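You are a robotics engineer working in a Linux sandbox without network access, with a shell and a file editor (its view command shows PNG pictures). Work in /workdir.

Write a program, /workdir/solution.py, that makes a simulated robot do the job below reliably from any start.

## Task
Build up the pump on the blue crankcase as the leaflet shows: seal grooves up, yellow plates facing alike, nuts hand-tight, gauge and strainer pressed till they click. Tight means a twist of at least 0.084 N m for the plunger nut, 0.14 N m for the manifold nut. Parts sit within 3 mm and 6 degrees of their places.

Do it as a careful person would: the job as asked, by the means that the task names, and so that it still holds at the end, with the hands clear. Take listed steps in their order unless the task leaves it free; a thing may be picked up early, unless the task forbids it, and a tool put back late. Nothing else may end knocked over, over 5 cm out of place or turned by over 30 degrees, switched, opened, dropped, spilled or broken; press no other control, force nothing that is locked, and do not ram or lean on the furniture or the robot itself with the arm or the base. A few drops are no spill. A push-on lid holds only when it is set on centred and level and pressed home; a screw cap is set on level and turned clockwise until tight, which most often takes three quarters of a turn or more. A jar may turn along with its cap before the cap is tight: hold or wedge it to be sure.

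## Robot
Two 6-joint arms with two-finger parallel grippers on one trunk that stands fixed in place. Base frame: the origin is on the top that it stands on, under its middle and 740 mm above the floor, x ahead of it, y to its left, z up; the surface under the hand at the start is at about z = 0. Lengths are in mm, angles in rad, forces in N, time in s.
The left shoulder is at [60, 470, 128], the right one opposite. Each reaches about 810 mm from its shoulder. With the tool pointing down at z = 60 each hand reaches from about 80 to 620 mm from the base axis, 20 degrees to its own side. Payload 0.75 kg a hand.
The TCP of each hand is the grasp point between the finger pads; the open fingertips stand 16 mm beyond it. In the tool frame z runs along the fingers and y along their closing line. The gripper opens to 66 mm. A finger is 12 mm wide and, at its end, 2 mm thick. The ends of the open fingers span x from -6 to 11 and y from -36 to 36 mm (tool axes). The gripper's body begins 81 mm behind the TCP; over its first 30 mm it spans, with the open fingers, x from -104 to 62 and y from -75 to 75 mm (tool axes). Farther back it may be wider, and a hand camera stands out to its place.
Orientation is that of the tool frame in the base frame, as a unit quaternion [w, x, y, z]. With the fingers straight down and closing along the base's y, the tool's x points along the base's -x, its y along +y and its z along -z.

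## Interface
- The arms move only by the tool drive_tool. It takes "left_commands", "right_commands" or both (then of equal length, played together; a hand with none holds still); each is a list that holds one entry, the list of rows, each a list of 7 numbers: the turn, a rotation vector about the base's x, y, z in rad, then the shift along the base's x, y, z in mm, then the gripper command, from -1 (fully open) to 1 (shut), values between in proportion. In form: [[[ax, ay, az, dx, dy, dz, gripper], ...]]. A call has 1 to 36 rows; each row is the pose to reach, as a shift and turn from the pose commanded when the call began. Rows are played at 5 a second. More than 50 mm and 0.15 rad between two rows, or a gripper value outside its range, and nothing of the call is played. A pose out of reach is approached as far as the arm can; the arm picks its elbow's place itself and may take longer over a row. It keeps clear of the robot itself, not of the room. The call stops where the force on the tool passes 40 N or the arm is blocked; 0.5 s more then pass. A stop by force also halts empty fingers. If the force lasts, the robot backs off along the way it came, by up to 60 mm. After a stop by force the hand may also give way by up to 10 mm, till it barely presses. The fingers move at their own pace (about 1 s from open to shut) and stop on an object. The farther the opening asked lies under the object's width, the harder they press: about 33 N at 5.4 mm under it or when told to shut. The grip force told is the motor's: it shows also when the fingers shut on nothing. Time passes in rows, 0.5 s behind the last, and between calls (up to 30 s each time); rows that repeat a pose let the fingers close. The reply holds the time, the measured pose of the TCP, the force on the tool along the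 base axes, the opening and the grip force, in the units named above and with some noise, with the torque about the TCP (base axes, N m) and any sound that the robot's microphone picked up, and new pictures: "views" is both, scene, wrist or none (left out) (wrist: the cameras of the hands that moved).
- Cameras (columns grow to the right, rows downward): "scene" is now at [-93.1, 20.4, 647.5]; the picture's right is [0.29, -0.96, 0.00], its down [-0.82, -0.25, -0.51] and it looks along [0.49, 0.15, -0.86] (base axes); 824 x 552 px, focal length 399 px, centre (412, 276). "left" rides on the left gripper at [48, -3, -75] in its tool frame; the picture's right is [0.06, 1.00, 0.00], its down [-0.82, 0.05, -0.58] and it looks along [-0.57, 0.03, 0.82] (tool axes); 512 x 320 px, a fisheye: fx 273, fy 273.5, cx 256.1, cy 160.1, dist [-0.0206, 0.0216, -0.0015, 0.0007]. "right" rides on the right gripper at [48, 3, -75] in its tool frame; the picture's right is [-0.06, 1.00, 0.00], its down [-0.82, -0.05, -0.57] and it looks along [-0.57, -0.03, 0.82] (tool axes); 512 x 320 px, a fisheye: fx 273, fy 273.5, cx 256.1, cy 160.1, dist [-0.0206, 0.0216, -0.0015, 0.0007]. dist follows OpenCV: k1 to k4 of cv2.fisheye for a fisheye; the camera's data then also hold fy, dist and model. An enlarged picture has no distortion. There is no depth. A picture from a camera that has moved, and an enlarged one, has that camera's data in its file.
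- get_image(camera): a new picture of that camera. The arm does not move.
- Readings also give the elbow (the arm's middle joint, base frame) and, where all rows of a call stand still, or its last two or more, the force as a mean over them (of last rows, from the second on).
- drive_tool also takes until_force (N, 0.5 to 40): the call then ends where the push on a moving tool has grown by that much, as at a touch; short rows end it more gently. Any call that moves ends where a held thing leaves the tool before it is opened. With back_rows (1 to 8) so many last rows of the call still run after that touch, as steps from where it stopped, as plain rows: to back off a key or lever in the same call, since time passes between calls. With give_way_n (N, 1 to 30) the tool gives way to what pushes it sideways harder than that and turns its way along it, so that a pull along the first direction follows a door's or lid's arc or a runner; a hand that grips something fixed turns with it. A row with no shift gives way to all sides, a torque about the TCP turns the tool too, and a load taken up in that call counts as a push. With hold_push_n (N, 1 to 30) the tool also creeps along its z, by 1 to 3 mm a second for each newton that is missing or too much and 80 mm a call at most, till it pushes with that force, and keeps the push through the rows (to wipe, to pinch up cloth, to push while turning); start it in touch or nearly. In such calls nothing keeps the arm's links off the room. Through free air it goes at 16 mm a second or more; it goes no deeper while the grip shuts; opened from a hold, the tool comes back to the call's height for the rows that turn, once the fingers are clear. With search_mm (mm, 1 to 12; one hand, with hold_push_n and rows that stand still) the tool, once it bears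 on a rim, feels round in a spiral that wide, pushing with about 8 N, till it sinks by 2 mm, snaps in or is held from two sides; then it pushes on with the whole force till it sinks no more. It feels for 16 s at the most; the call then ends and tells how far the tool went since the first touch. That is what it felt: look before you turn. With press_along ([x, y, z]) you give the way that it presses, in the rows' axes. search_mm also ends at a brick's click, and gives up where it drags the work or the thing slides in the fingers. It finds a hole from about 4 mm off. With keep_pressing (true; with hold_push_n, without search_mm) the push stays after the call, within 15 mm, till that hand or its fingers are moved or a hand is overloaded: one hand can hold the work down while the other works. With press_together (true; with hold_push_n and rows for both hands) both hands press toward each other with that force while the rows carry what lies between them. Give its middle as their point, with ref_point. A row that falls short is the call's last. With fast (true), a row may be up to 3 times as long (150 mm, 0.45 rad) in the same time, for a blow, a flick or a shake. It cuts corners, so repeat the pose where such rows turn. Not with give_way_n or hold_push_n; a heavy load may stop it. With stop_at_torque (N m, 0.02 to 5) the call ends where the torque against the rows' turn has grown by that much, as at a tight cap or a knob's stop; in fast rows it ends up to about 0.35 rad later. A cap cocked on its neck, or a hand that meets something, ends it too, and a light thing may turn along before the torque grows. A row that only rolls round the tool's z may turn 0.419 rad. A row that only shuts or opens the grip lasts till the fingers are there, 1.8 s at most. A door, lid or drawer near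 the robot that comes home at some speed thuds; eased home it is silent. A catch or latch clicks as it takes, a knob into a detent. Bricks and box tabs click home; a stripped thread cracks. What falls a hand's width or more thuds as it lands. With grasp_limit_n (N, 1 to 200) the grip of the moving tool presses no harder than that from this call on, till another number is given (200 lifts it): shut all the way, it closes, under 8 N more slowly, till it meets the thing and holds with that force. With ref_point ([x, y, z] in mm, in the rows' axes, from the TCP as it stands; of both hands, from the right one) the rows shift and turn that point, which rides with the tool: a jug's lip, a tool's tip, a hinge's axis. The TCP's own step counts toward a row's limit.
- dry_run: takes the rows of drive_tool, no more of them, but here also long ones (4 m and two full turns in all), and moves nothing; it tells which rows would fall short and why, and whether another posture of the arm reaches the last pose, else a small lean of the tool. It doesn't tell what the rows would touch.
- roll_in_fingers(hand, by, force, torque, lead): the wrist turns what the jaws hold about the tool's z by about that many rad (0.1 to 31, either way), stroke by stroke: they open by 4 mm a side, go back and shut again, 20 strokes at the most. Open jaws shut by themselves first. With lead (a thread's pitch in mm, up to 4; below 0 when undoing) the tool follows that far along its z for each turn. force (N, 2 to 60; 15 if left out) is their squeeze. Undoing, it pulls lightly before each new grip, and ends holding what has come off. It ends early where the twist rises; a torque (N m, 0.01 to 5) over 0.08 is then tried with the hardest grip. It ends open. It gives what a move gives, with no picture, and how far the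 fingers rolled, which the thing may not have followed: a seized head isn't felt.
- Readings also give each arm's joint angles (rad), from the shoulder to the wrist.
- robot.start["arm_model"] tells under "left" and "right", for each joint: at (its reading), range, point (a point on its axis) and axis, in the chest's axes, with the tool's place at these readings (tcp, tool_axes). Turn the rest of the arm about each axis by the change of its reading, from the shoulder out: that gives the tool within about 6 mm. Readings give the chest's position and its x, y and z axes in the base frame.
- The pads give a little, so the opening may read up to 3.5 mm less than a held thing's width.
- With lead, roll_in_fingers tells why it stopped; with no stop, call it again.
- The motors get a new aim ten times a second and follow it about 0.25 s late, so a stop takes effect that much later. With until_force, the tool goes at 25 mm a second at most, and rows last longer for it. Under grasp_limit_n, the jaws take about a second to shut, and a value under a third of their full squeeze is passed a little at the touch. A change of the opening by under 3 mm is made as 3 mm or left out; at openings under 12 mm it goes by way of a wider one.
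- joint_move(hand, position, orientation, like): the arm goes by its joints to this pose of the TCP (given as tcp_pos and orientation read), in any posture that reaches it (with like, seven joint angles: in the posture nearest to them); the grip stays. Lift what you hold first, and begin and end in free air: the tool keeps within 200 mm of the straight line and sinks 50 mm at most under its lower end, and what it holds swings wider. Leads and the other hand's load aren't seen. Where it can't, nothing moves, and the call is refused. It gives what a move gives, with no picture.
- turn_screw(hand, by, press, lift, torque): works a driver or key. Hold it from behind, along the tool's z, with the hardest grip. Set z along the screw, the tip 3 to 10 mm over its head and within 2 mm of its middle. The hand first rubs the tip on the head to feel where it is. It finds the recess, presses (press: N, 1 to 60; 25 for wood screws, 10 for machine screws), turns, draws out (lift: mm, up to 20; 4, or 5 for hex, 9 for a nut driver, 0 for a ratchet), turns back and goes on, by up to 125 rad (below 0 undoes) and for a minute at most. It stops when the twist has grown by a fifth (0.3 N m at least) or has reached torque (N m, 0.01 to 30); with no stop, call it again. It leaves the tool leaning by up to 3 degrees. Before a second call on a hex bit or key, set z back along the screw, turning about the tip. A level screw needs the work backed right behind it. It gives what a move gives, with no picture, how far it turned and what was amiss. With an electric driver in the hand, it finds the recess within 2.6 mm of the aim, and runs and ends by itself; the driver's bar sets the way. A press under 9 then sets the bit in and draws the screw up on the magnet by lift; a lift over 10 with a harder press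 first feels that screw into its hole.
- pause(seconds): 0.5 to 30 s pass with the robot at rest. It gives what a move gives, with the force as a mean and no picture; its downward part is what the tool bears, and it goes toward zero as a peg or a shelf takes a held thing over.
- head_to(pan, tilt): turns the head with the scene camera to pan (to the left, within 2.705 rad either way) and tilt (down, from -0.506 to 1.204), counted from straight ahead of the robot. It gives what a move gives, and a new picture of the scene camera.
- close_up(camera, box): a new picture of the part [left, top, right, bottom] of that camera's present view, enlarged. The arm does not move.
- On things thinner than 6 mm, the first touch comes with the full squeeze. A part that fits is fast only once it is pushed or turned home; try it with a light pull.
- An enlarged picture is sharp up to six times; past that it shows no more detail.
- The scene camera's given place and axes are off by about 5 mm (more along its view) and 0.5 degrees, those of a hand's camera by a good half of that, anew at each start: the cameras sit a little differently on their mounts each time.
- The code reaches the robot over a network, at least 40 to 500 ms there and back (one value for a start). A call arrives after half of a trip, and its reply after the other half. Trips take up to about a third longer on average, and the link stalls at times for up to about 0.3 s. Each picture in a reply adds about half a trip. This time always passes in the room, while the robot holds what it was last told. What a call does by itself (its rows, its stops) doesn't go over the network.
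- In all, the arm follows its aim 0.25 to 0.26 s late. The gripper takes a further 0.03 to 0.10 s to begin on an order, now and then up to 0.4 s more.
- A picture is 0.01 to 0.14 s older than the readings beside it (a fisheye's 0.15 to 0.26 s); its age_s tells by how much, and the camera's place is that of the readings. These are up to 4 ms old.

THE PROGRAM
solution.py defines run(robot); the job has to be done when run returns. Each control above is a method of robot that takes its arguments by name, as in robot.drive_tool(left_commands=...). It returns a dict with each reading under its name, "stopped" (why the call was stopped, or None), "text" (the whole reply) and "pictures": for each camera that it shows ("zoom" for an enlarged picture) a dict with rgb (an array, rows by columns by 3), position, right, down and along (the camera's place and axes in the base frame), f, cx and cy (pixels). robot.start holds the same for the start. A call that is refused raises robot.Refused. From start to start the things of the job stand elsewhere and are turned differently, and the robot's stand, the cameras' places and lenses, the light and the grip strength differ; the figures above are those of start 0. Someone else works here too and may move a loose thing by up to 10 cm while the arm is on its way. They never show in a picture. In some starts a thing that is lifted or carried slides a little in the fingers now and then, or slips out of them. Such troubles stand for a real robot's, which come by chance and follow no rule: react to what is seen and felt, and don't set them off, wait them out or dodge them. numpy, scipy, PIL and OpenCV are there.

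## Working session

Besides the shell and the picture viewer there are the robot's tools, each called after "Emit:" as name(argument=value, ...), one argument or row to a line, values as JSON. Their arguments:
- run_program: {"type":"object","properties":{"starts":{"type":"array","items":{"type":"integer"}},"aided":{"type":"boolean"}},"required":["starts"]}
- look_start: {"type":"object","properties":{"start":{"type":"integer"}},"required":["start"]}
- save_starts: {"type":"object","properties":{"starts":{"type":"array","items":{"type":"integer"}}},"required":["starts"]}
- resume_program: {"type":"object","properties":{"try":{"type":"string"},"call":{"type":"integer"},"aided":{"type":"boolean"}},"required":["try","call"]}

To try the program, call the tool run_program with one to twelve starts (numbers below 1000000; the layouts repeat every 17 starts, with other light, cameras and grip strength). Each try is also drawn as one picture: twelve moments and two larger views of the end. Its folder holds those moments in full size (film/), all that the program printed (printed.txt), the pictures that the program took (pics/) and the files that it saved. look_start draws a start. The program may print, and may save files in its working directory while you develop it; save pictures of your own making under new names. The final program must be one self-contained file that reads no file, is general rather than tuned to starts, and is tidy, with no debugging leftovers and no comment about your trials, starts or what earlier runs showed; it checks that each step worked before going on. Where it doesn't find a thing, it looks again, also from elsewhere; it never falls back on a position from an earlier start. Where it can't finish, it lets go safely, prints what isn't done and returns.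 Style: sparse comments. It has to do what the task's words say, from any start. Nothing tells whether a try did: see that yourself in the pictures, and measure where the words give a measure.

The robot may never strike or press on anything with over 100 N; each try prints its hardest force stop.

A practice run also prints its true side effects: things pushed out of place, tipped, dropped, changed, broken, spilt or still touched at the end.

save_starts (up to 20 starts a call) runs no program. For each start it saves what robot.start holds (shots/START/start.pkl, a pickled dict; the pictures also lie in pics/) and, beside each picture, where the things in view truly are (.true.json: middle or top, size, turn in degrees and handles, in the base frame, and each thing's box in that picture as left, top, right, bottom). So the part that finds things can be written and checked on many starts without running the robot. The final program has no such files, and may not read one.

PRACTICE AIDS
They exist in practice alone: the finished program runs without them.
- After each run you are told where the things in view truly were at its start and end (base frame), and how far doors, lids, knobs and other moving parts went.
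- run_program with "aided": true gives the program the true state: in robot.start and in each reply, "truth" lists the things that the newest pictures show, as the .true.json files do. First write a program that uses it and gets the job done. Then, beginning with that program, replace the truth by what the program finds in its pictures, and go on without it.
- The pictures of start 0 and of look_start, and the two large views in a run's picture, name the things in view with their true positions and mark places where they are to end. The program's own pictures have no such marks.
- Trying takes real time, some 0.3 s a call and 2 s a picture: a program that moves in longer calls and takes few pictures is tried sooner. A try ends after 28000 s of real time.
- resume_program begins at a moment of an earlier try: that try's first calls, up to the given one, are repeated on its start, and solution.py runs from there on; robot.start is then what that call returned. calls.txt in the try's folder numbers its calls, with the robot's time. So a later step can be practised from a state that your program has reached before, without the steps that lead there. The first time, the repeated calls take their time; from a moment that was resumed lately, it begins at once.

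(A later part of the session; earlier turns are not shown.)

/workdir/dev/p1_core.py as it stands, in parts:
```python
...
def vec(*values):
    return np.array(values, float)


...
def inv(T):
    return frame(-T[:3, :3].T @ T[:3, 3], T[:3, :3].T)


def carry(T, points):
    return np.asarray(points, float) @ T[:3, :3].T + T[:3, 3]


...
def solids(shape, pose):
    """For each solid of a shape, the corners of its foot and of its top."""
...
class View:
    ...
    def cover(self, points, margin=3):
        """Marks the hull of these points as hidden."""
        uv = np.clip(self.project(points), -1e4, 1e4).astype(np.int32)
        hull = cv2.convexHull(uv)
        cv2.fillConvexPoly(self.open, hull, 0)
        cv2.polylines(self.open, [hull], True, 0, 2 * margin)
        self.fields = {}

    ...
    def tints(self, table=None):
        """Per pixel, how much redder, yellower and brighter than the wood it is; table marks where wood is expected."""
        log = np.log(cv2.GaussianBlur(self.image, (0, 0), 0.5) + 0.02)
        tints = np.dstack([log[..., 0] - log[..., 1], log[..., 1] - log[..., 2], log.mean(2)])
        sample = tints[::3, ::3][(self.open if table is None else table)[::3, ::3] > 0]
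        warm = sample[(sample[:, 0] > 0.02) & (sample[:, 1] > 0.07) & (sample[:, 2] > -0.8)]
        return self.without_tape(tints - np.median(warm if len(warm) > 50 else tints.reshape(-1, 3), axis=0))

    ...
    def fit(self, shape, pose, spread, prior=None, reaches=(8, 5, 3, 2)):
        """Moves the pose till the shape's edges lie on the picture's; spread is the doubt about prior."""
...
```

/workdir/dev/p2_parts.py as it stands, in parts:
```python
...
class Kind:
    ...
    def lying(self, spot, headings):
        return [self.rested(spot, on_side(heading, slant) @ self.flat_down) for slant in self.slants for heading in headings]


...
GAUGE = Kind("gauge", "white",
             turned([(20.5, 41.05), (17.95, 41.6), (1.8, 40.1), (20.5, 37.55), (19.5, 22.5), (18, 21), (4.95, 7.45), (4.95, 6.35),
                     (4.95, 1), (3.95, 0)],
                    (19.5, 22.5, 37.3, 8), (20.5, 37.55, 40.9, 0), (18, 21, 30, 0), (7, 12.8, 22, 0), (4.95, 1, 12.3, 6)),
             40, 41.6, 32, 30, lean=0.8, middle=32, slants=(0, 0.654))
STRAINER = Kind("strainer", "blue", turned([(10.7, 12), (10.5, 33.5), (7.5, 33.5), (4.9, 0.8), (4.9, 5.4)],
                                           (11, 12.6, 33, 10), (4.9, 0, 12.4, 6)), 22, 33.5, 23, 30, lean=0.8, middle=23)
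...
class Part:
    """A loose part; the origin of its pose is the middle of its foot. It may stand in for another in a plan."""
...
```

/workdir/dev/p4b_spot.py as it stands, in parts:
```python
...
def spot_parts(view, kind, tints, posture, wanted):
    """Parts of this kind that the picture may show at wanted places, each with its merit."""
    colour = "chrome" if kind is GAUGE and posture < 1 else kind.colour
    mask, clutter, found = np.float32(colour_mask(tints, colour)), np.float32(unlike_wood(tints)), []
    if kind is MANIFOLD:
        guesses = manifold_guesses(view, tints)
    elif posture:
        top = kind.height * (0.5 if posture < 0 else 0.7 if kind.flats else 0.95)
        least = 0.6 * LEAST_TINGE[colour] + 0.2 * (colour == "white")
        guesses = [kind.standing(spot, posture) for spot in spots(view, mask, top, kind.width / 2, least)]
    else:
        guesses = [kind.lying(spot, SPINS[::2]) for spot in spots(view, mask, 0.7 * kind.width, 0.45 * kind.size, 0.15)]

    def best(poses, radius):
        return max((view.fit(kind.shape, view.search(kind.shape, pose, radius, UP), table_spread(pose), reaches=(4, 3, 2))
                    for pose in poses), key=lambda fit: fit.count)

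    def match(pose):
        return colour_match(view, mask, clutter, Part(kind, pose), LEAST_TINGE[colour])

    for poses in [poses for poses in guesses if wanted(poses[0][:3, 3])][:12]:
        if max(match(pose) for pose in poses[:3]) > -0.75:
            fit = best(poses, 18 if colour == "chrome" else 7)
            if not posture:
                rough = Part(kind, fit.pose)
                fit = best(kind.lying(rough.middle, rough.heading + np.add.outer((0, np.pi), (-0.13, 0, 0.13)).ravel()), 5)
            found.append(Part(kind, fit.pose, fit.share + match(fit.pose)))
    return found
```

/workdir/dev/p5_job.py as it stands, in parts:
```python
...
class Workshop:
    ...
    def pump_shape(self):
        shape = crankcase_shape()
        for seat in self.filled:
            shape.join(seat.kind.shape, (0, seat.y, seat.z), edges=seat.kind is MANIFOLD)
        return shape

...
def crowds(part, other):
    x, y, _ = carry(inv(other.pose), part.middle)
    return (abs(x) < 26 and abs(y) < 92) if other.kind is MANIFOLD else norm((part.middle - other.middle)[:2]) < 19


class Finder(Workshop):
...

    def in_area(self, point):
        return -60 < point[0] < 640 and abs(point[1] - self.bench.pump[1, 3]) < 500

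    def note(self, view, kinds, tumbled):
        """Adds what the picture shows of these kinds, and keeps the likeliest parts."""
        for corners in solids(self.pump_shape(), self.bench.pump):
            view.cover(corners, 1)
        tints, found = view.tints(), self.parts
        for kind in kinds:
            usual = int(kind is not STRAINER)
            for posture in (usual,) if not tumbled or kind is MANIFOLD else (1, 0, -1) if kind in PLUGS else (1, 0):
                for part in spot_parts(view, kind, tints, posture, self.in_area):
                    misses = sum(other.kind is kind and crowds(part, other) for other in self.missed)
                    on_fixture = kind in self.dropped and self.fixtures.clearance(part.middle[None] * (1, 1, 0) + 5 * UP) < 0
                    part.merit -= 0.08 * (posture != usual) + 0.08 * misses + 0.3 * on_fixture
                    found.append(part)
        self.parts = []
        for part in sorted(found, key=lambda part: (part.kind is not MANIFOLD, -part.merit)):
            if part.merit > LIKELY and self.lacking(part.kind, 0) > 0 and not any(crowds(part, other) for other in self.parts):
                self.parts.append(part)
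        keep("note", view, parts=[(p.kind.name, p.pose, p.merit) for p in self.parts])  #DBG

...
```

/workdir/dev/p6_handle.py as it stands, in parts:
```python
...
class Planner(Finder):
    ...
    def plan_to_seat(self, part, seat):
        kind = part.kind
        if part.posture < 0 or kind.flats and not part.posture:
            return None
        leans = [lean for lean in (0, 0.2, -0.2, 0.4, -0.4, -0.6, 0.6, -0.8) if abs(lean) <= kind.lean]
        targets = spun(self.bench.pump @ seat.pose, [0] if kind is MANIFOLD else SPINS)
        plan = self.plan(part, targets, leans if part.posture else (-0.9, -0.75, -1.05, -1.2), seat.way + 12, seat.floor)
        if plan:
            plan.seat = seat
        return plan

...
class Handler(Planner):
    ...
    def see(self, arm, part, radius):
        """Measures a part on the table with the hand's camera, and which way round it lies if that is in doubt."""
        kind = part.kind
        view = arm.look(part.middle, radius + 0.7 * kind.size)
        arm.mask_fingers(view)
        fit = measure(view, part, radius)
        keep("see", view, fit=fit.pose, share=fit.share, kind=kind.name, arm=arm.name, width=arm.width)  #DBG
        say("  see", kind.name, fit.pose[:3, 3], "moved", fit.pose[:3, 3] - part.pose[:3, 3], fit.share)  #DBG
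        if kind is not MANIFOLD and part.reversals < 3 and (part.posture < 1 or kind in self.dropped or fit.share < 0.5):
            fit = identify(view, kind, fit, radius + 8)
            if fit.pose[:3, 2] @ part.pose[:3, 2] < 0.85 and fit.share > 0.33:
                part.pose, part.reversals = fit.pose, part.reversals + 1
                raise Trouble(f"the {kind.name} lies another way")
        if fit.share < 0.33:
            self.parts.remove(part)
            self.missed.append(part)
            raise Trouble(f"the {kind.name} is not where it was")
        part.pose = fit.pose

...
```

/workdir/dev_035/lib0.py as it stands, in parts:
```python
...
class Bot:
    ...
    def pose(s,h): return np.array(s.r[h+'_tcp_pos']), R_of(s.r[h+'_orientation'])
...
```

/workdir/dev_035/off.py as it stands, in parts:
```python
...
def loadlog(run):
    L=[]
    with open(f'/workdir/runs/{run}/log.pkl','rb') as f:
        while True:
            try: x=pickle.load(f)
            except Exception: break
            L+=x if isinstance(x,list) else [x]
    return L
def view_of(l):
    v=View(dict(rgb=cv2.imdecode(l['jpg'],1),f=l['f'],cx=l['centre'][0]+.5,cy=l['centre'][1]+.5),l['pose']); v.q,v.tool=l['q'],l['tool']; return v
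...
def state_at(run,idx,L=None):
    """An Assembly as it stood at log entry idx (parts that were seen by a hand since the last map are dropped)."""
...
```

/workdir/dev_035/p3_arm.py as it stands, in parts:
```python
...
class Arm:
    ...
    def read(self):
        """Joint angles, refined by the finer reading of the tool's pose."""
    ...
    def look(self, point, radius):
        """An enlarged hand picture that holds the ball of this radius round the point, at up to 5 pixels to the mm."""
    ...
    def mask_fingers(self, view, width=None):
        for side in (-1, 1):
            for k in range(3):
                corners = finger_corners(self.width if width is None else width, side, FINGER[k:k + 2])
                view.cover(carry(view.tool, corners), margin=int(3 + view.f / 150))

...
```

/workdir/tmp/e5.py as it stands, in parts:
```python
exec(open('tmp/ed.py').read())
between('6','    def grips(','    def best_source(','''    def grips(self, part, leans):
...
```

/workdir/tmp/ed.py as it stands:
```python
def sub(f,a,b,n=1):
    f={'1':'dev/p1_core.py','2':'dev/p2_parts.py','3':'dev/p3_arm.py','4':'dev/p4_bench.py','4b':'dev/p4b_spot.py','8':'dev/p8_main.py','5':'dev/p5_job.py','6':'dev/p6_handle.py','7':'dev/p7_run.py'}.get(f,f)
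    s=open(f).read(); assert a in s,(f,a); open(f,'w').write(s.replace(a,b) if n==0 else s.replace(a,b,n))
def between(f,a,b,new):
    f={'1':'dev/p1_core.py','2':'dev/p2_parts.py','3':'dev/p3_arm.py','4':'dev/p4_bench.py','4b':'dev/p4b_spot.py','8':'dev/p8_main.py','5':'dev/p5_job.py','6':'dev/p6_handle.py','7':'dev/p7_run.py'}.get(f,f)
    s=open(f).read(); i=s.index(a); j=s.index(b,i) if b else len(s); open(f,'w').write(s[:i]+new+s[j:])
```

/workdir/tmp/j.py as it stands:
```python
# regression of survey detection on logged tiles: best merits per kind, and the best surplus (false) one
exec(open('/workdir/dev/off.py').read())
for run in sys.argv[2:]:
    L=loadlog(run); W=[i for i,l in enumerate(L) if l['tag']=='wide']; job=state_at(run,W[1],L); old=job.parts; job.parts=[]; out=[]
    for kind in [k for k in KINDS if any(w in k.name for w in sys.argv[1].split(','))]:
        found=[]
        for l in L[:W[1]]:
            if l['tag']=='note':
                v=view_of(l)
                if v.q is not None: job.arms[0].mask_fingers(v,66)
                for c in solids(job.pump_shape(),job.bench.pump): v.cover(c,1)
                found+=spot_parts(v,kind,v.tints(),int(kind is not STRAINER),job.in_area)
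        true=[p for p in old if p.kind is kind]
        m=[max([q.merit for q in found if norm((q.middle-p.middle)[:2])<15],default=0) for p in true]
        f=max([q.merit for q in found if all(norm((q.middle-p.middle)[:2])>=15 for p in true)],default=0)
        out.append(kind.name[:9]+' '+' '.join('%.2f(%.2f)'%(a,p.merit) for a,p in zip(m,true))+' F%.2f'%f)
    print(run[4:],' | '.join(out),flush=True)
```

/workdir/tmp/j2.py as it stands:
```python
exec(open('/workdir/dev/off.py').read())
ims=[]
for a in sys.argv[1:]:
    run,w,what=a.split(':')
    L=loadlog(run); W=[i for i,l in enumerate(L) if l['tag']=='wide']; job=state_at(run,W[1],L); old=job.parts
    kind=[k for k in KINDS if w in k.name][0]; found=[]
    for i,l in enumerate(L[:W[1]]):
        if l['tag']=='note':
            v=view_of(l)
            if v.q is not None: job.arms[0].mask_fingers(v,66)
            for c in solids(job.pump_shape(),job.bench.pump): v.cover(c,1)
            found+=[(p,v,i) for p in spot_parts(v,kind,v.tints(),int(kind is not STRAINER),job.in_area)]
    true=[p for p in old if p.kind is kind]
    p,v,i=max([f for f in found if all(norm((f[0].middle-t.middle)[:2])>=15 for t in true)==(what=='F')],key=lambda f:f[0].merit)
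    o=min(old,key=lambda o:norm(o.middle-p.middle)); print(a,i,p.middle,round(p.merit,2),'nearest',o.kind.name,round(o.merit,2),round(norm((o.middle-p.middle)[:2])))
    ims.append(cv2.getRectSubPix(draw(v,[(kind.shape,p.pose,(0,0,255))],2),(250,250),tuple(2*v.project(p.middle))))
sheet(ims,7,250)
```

```bash
cd /workdir; python - <<'E'
exec(open('tmp/ed.py').read())
sub('4b','''            found.append(Part(kind, fit.pose, fit.share + match(fit.pose)))''','''            coarse = 0.5 * max(0, 1.2 - view.f / carry(inv(view.pose), fit.pose[:3, 3])[2])   # blurred edges match too easily
            found.append(Part(kind, fit.pose, fit.share + match(fit.pose) - coarse + 0.12 * (kind is GAUGE)))''')
sub('5','''                    misses = sum(other.kind is kind and crowds(part, other) for other in self.missed)
''','')
sub('5',"0.08 * (posture != usual) + 0.08 * misses + 0.3 * on_fixture","0.08 * (posture != usual) + 0.08 * self.misses(part) + 0.3 * on_fixture")
sub('5','''    def in_area(self''','''    def misses(self, part):
        return sum(other.kind is part.kind and crowds(part, other) for other in self.missed)

    def in_area(self''')
sub('6','''            if fit.pose[:3, 2] @ part.pose[:3, 2] < 0.85 and fit.share > 0.33:''','''            if fit.pose[:3, 2] @ part.pose[:3, 2] < 0.85 and fit.share > enough:''')
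sub('6','''        if fit.share < 0.33:
            self.parts.remove''','''        if fit.share <= enough:
            self.parts.remove''')
sub('6','''        kind = part.kind
        view = arm.look(part.middle, radius''','''        kind, enough = part.kind, max(0.33, 0.47 - 0.07 * self.misses(part))
        view = arm.look(part.middle, radius''')
E
python - <<'E'
exec(open('/workdir/dev/off.py').read())
run='034_start24'; L=loadlog(run); W=[i for i,l in enumerate(L) if l['tag']=='wide']; job=state_at(run,W[1],L); ims=[]
for i,l in enumerate(L[:W[1]]):
    if l['tag']=='note':
        old=[(round(m,2),p[:3,3].round(),p[:3,2].round(2)) for n,p,m in l['parts'] if n=='strainer']
        v=view_of(l)
        if v.q is not None: job.arms[0].mask_fingers(v,66)
        for c in solids(job.pump_shape(),job.bench.pump): v.cover(c,1)
        f=spot_parts(v,STRAINER,v.tints(),0,job.in_area)
        print(i,old,[(round(p.merit,2),p.pose[:3,3].round(),p.pose[:3,2].round(2)) for p in f if p.merit>0])
E
```

```text
0 [(np.float64(0.56), array([322., 258.,  11.]), array([-0.08, -1.  ,  0.  ]))] [(np.float64(0.57), array([324., 258.,  11.]), array([-0.12, -0.99,  0.  ]))]
1 [(np.float64(0.56), array([322., 258.,  11.]), array([-0.08, -1.  ,  0.  ]))] []
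2 [(np.float64(0.89), array([319., 213.,  11.]), array([ 0.06,  1.  , -0.  ]))] [(np.float64(0.53), array([323., 259.,  11.]), array([-0.09, -1.  ,  0.  ]))]
3 [(np.float64(0.89), array([319., 213.,  11.]), array([ 0.06,  1.  , -0.  ]))] [(np.float64(0.07), array([ 331., -165.,   11.]), array([-0.43,  0.91,  0.  ]))]
4 [(np.float64(0.89), array([319., 213.,  11.]), array([ 0.06,  1.  , -0.  ]))] [(np.float64(0.29), array([331., 219.,  11.]), array([-0.63,  0.77, -0.  ]))]
5 [(np.float64(0.89), array([319., 213.,  11.]), array([ 0.06,  1.  , -0.  ]))] []
6 [(np.float64(0.89), array([319., 213.,  11.]), array([ 0.06,  1.  , -0.  ]))] []
7 [(np.float64(0.89), array([319., 213.,  11.]), array([ 0.06,  1.  , -0.  ]))] []
8 [(np.float64(0.89), array([319., 213.,  11.]), array([ 0.06,  1.  , -0.  ]))] []
26 [(np.float64(0.89), array([319., 213.,  11.]), array([ 0.06,  1.  , -0.  ]))] []
```

```bash
cd /workdir; python - <<'E'
exec(open('tmp/ed.py').read())
between('4b','    for poses in [poses for poses in guesses if wanted','    return found','''    for poses in [poses for poses in guesses if wanted(poses[0][:3, 3])][:12]:
        if max(match(pose) for pose in poses[:3]) > -0.75:
            fits = [best(poses, 18 if colour == "chrome" else 7)]
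            if not posture:
                rough = Part(kind, fits[0].pose)
                fits = [best(kind.lying(rough.middle, rough.heading + flip + vec(-0.13, 0, 0.13)), 5) for flip in (0, np.pi)]
            for fit in fits:
                coarse = 0.5 * max(0, 1.2 - view.f / carry(inv(view.pose), fit.pose[:3, 3])[2])   # blurred edges match too easily
                found.append(Part(kind, fit.pose, fit.share + match(fit.pose) - coarse + 0.12 * (kind is GAUGE)))
''')
E
export OMP_NUM_THREADS=1 OPENBLAS_NUM_THREADS=1; python tmp/j.py gauge,strainer,nut 034_start{17,18,19,20,21,22,23,24,25,26,27,31} > tmp/d0.txt & python tmp/j.py gauge,strainer,nut 035_start{34,35,36,37,38,39,40,41,42,43,44,45} > tmp/d1.txt; wait; cat tmp/d0.txt tmp/d1.txt | sed 's/([0-9.]*)//g'
```

```text
start17 plunger n 0.90 0.91 0.80 F0.25 | manifold  0.89 0.85 F0.81 | gauge 0.86 F0.20 | strainer 0.86 F-0.11
start18 plunger n 0.96 0.94 0.93 F0.50 | manifold  0.86 0.86 F0.75 | gauge 0.92 F0.15 | strainer 0.86 F-0.05
start19 plunger n 0.93 0.94 0.87 F0.56 | manifold  0.86 0.86 F0.77 | gauge 0.86 F0.20 | strainer 0.91 F-0.04
start20 plunger n 0.93 0.91 0.88 F0.56 | manifold  0.84 0.85 F0.75 | gauge 0.73 F0.15 | strainer 0.85 F-0.49
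start21 plunger n 0.93 0.92 0.90 F0.36 | manifold  0.91 0.86 F0.78 | gauge 0.90 F0.22 | strainer 0.94 F-0.19
start22 plunger n 0.91 0.87 0.88 F0.30 | manifold  0.89 0.86 F0.86 | gauge 0.78 F0.17 | strainer 0.92 F0.00
start23 plunger n 0.89 0.85 0.80 F0.36 | manifold  0.85 0.80 F0.70 | gauge 0.91 F0.24 | strainer 0.95 F0.03
start24 plunger n 0.93 0.91 0.89 F0.27 | manifold  0.90 0.77 F0.77 | gauge 1.01 F0.26 | strainer 0.87 F0.07
start25 plunger n 0.93 0.86 0.85 F0.46 | manifold  0.86 0.83 F0.80 | gauge 0.97 F0.29 | strainer 1.00 F0.27
start26 plunger n 0.94 0.89 0.91 F0.45 | manifold  0.90 0.84 F0.76 | gauge 0.87 F0.31 | strainer 0.99 F0.00
start27 plunger n 0.91 0.88 0.78 F0.36 | manifold  0.77 0.74 F0.71 | gauge 0.71 F0.28 | strainer 0.95 F0.10
start31 plunger n 0.86 0.83 0.81 F0.47 | manifold  0.84 0.76 F0.69 | gauge 0.70 F0.12 | strainer 0.91 F0.06
start34 plunger n 0.88 0.88 0.81 F0.21 | manifold  0.92 0.90 F0.74 | gauge 1.05 F0.20 | strainer 0.95 F0.06
start35 plunger n 0.89 0.89 0.87 F0.49 | manifold  0.82 0.77 F0.72 | gauge 0.91 F0.18 | strainer 0.87 F0.10
start36 plunger n 0.94 0.93 0.90 F0.27 | manifold  0.87 0.86 F0.82 | gauge 0.84 F0.23 | strainer 0.90 F-0.29
start37 plunger n 0.94 0.93 0.92 F0.34 | manifold  0.92 0.90 F0.77 | gauge 0.92 F0.18 | strainer 0.94 F0.04
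start38 plunger n 0.89 0.81 0.89 F0.36 | manifold  0.89 0.83 F0.76 | gauge 0.82 F0.45 | strainer 0.94 F-0.29
start39 plunger n 0.88 0.83 0.84 F0.32 | manifold  0.87 0.84 F0.74 | gauge 0.80 F0.13 | strainer 0.90 F0.00
start40 plunger n 0.93 0.90 0.77 F0.39 | manifold  0.89 0.77 F0.75 | gauge 0.90 F0.24 | strainer 0.99 F0.04
start41 plunger n 0.92 0.91 0.88 F0.55 | manifold  0.82 0.72 F0.72 | gauge 1.02 F0.28 | strainer 0.90 F0.09
start42 plunger n 0.94 0.89 0.87 F0.52 | manifold  0.88 0.82 F0.76 | gauge 1.02 F0.26 | strainer 1.00 F0.23
start43 plunger n 0.89 0.87 0.82 F0.57 | manifold  0.77 0.72 F0.75 | gauge 1.10 F0.22 | strainer 0.97 F-0.20
start44 plunger n 0.92 0.93 0.87 F0.39 | manifold  0.82 0.75 F0.82 | gauge 0.80 F0.29 | strainer 0.98 F0.07
start45 plunger n 0.90 0.90 0.91 F0.32 | manifold  0.93 0.82 F0.76 | gauge 1.04 F0.22 | strainer 0.91 F0.00
```

```bash
cd /workdir; python tmp/j2.py 034_start17:"manifold nut":F 034_start22:"manifold nut":F 034_start25:"manifold nut":F 034_start24:"manifold nut":F 035_start36:"manifold nut":F 035_start43:"manifold nut":F 035_start44:"manifold nut":F 035_start41:"manifold nut":F 034_start19:"manifold nut":F 034_start21:"manifold nut":F 035_start37:"manifold nut":F 035_start43:"plunger nut":F 034_start19:"plunger nut":F 035_start41:"plunger nut":F
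```

```text
034_start17:manifold nut:F 1 [122.88 192.75   9.65] 0.81 nearest oil seal 0.96 2
034_start22:manifold nut:F 5 [148.44 137.94   9.59] 0.86 nearest oil seal 0.91 1
034_start25:manifold nut:F 2 [443.1   46.15   9.68] 0.8 nearest oil seal 1.0 2
034_start24:manifold nut:F 1 [149.31 197.3    9.71] 0.77 nearest oil seal 0.99 3
035_start36:manifold nut:F 6 [236.26 173.14   9.65] 0.82 nearest oil seal 0.98 2
035_start43:manifold nut:F 1 [83.28 17.28  9.54] 0.75 nearest oil seal 0.95 2
035_start44:manifold nut:F 1 [132.73  35.88   9.66] 0.82 nearest oil seal 0.98 2
035_start41:manifold nut:F 1 [146.12 192.87   9.61] 0.72 nearest oil seal 0.98 4
034_start19:manifold nut:F 1 [198.86  35.74   9.65] 0.77 nearest oil seal 1.0 4
034_start21:manifold nut:F 1 [115.71  72.81   9.57] 0.78 nearest oil seal 0.99 2
035_start37:manifold nut:F 1 [115.9  -44.25   9.59] 0.77 nearest oil seal 0.98 2
035_start43:plunger nut:F 0 [144.84 -43.07   6.33] 0.57 nearest ceramic plunger 0.67 9
034_start19:plunger nut:F 1 [122.62 -62.78   6.3 ] 0.56 nearest ceramic plunger 0.75 9
035_start41:plunger nut:F 1 [162.36 135.75   6.32] 0.55 nearest ceramic plunger 0.68 11
```

View /workdir/tmp/o.png

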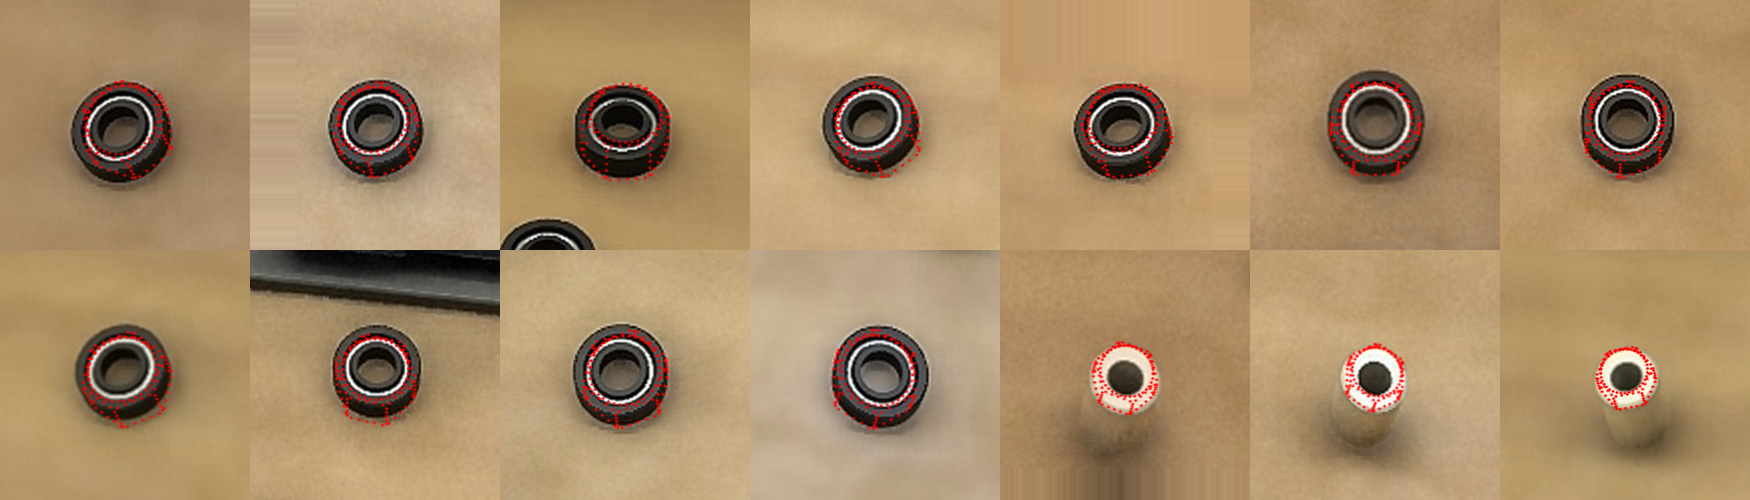

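```bash
cd /workdir && ls && wc -l dev/*.py
```

```text
dev
dev_032
dev_034
dev_035
dev_ctx4
dev_ctx6
pics
runs
shots
solution.py
start0
tmp
    11 dev/build.py
    53 dev/dbg.py
    73 dev/drop.py
    11 dev/e1.py
    22 dev/e2.py
    29 dev/e3.py
    14 dev/e4.py
    20 dev/e5.py
    71 dev/lib0.py
    84 dev/off.py
   399 dev/p1_core.py
   162 dev/p2_parts.py
   381 dev/p3_arm.py
   139 dev/p4_bench.py
   103 dev/p4b_spot.py
   242 dev/p5_job.py
   324 dev/p6_handle.py
   248 dev/p7_run.py
    93 dev/p8_main.py
    51 dev/vis0.py
    52 dev/x1.py
    31 dev/x2.py
    42 dev/x3.py
    34 dev/x4.py
    13 dev/x5.py
    12 dev/x6.py
    45 dev/xb.py
  2759 total
```

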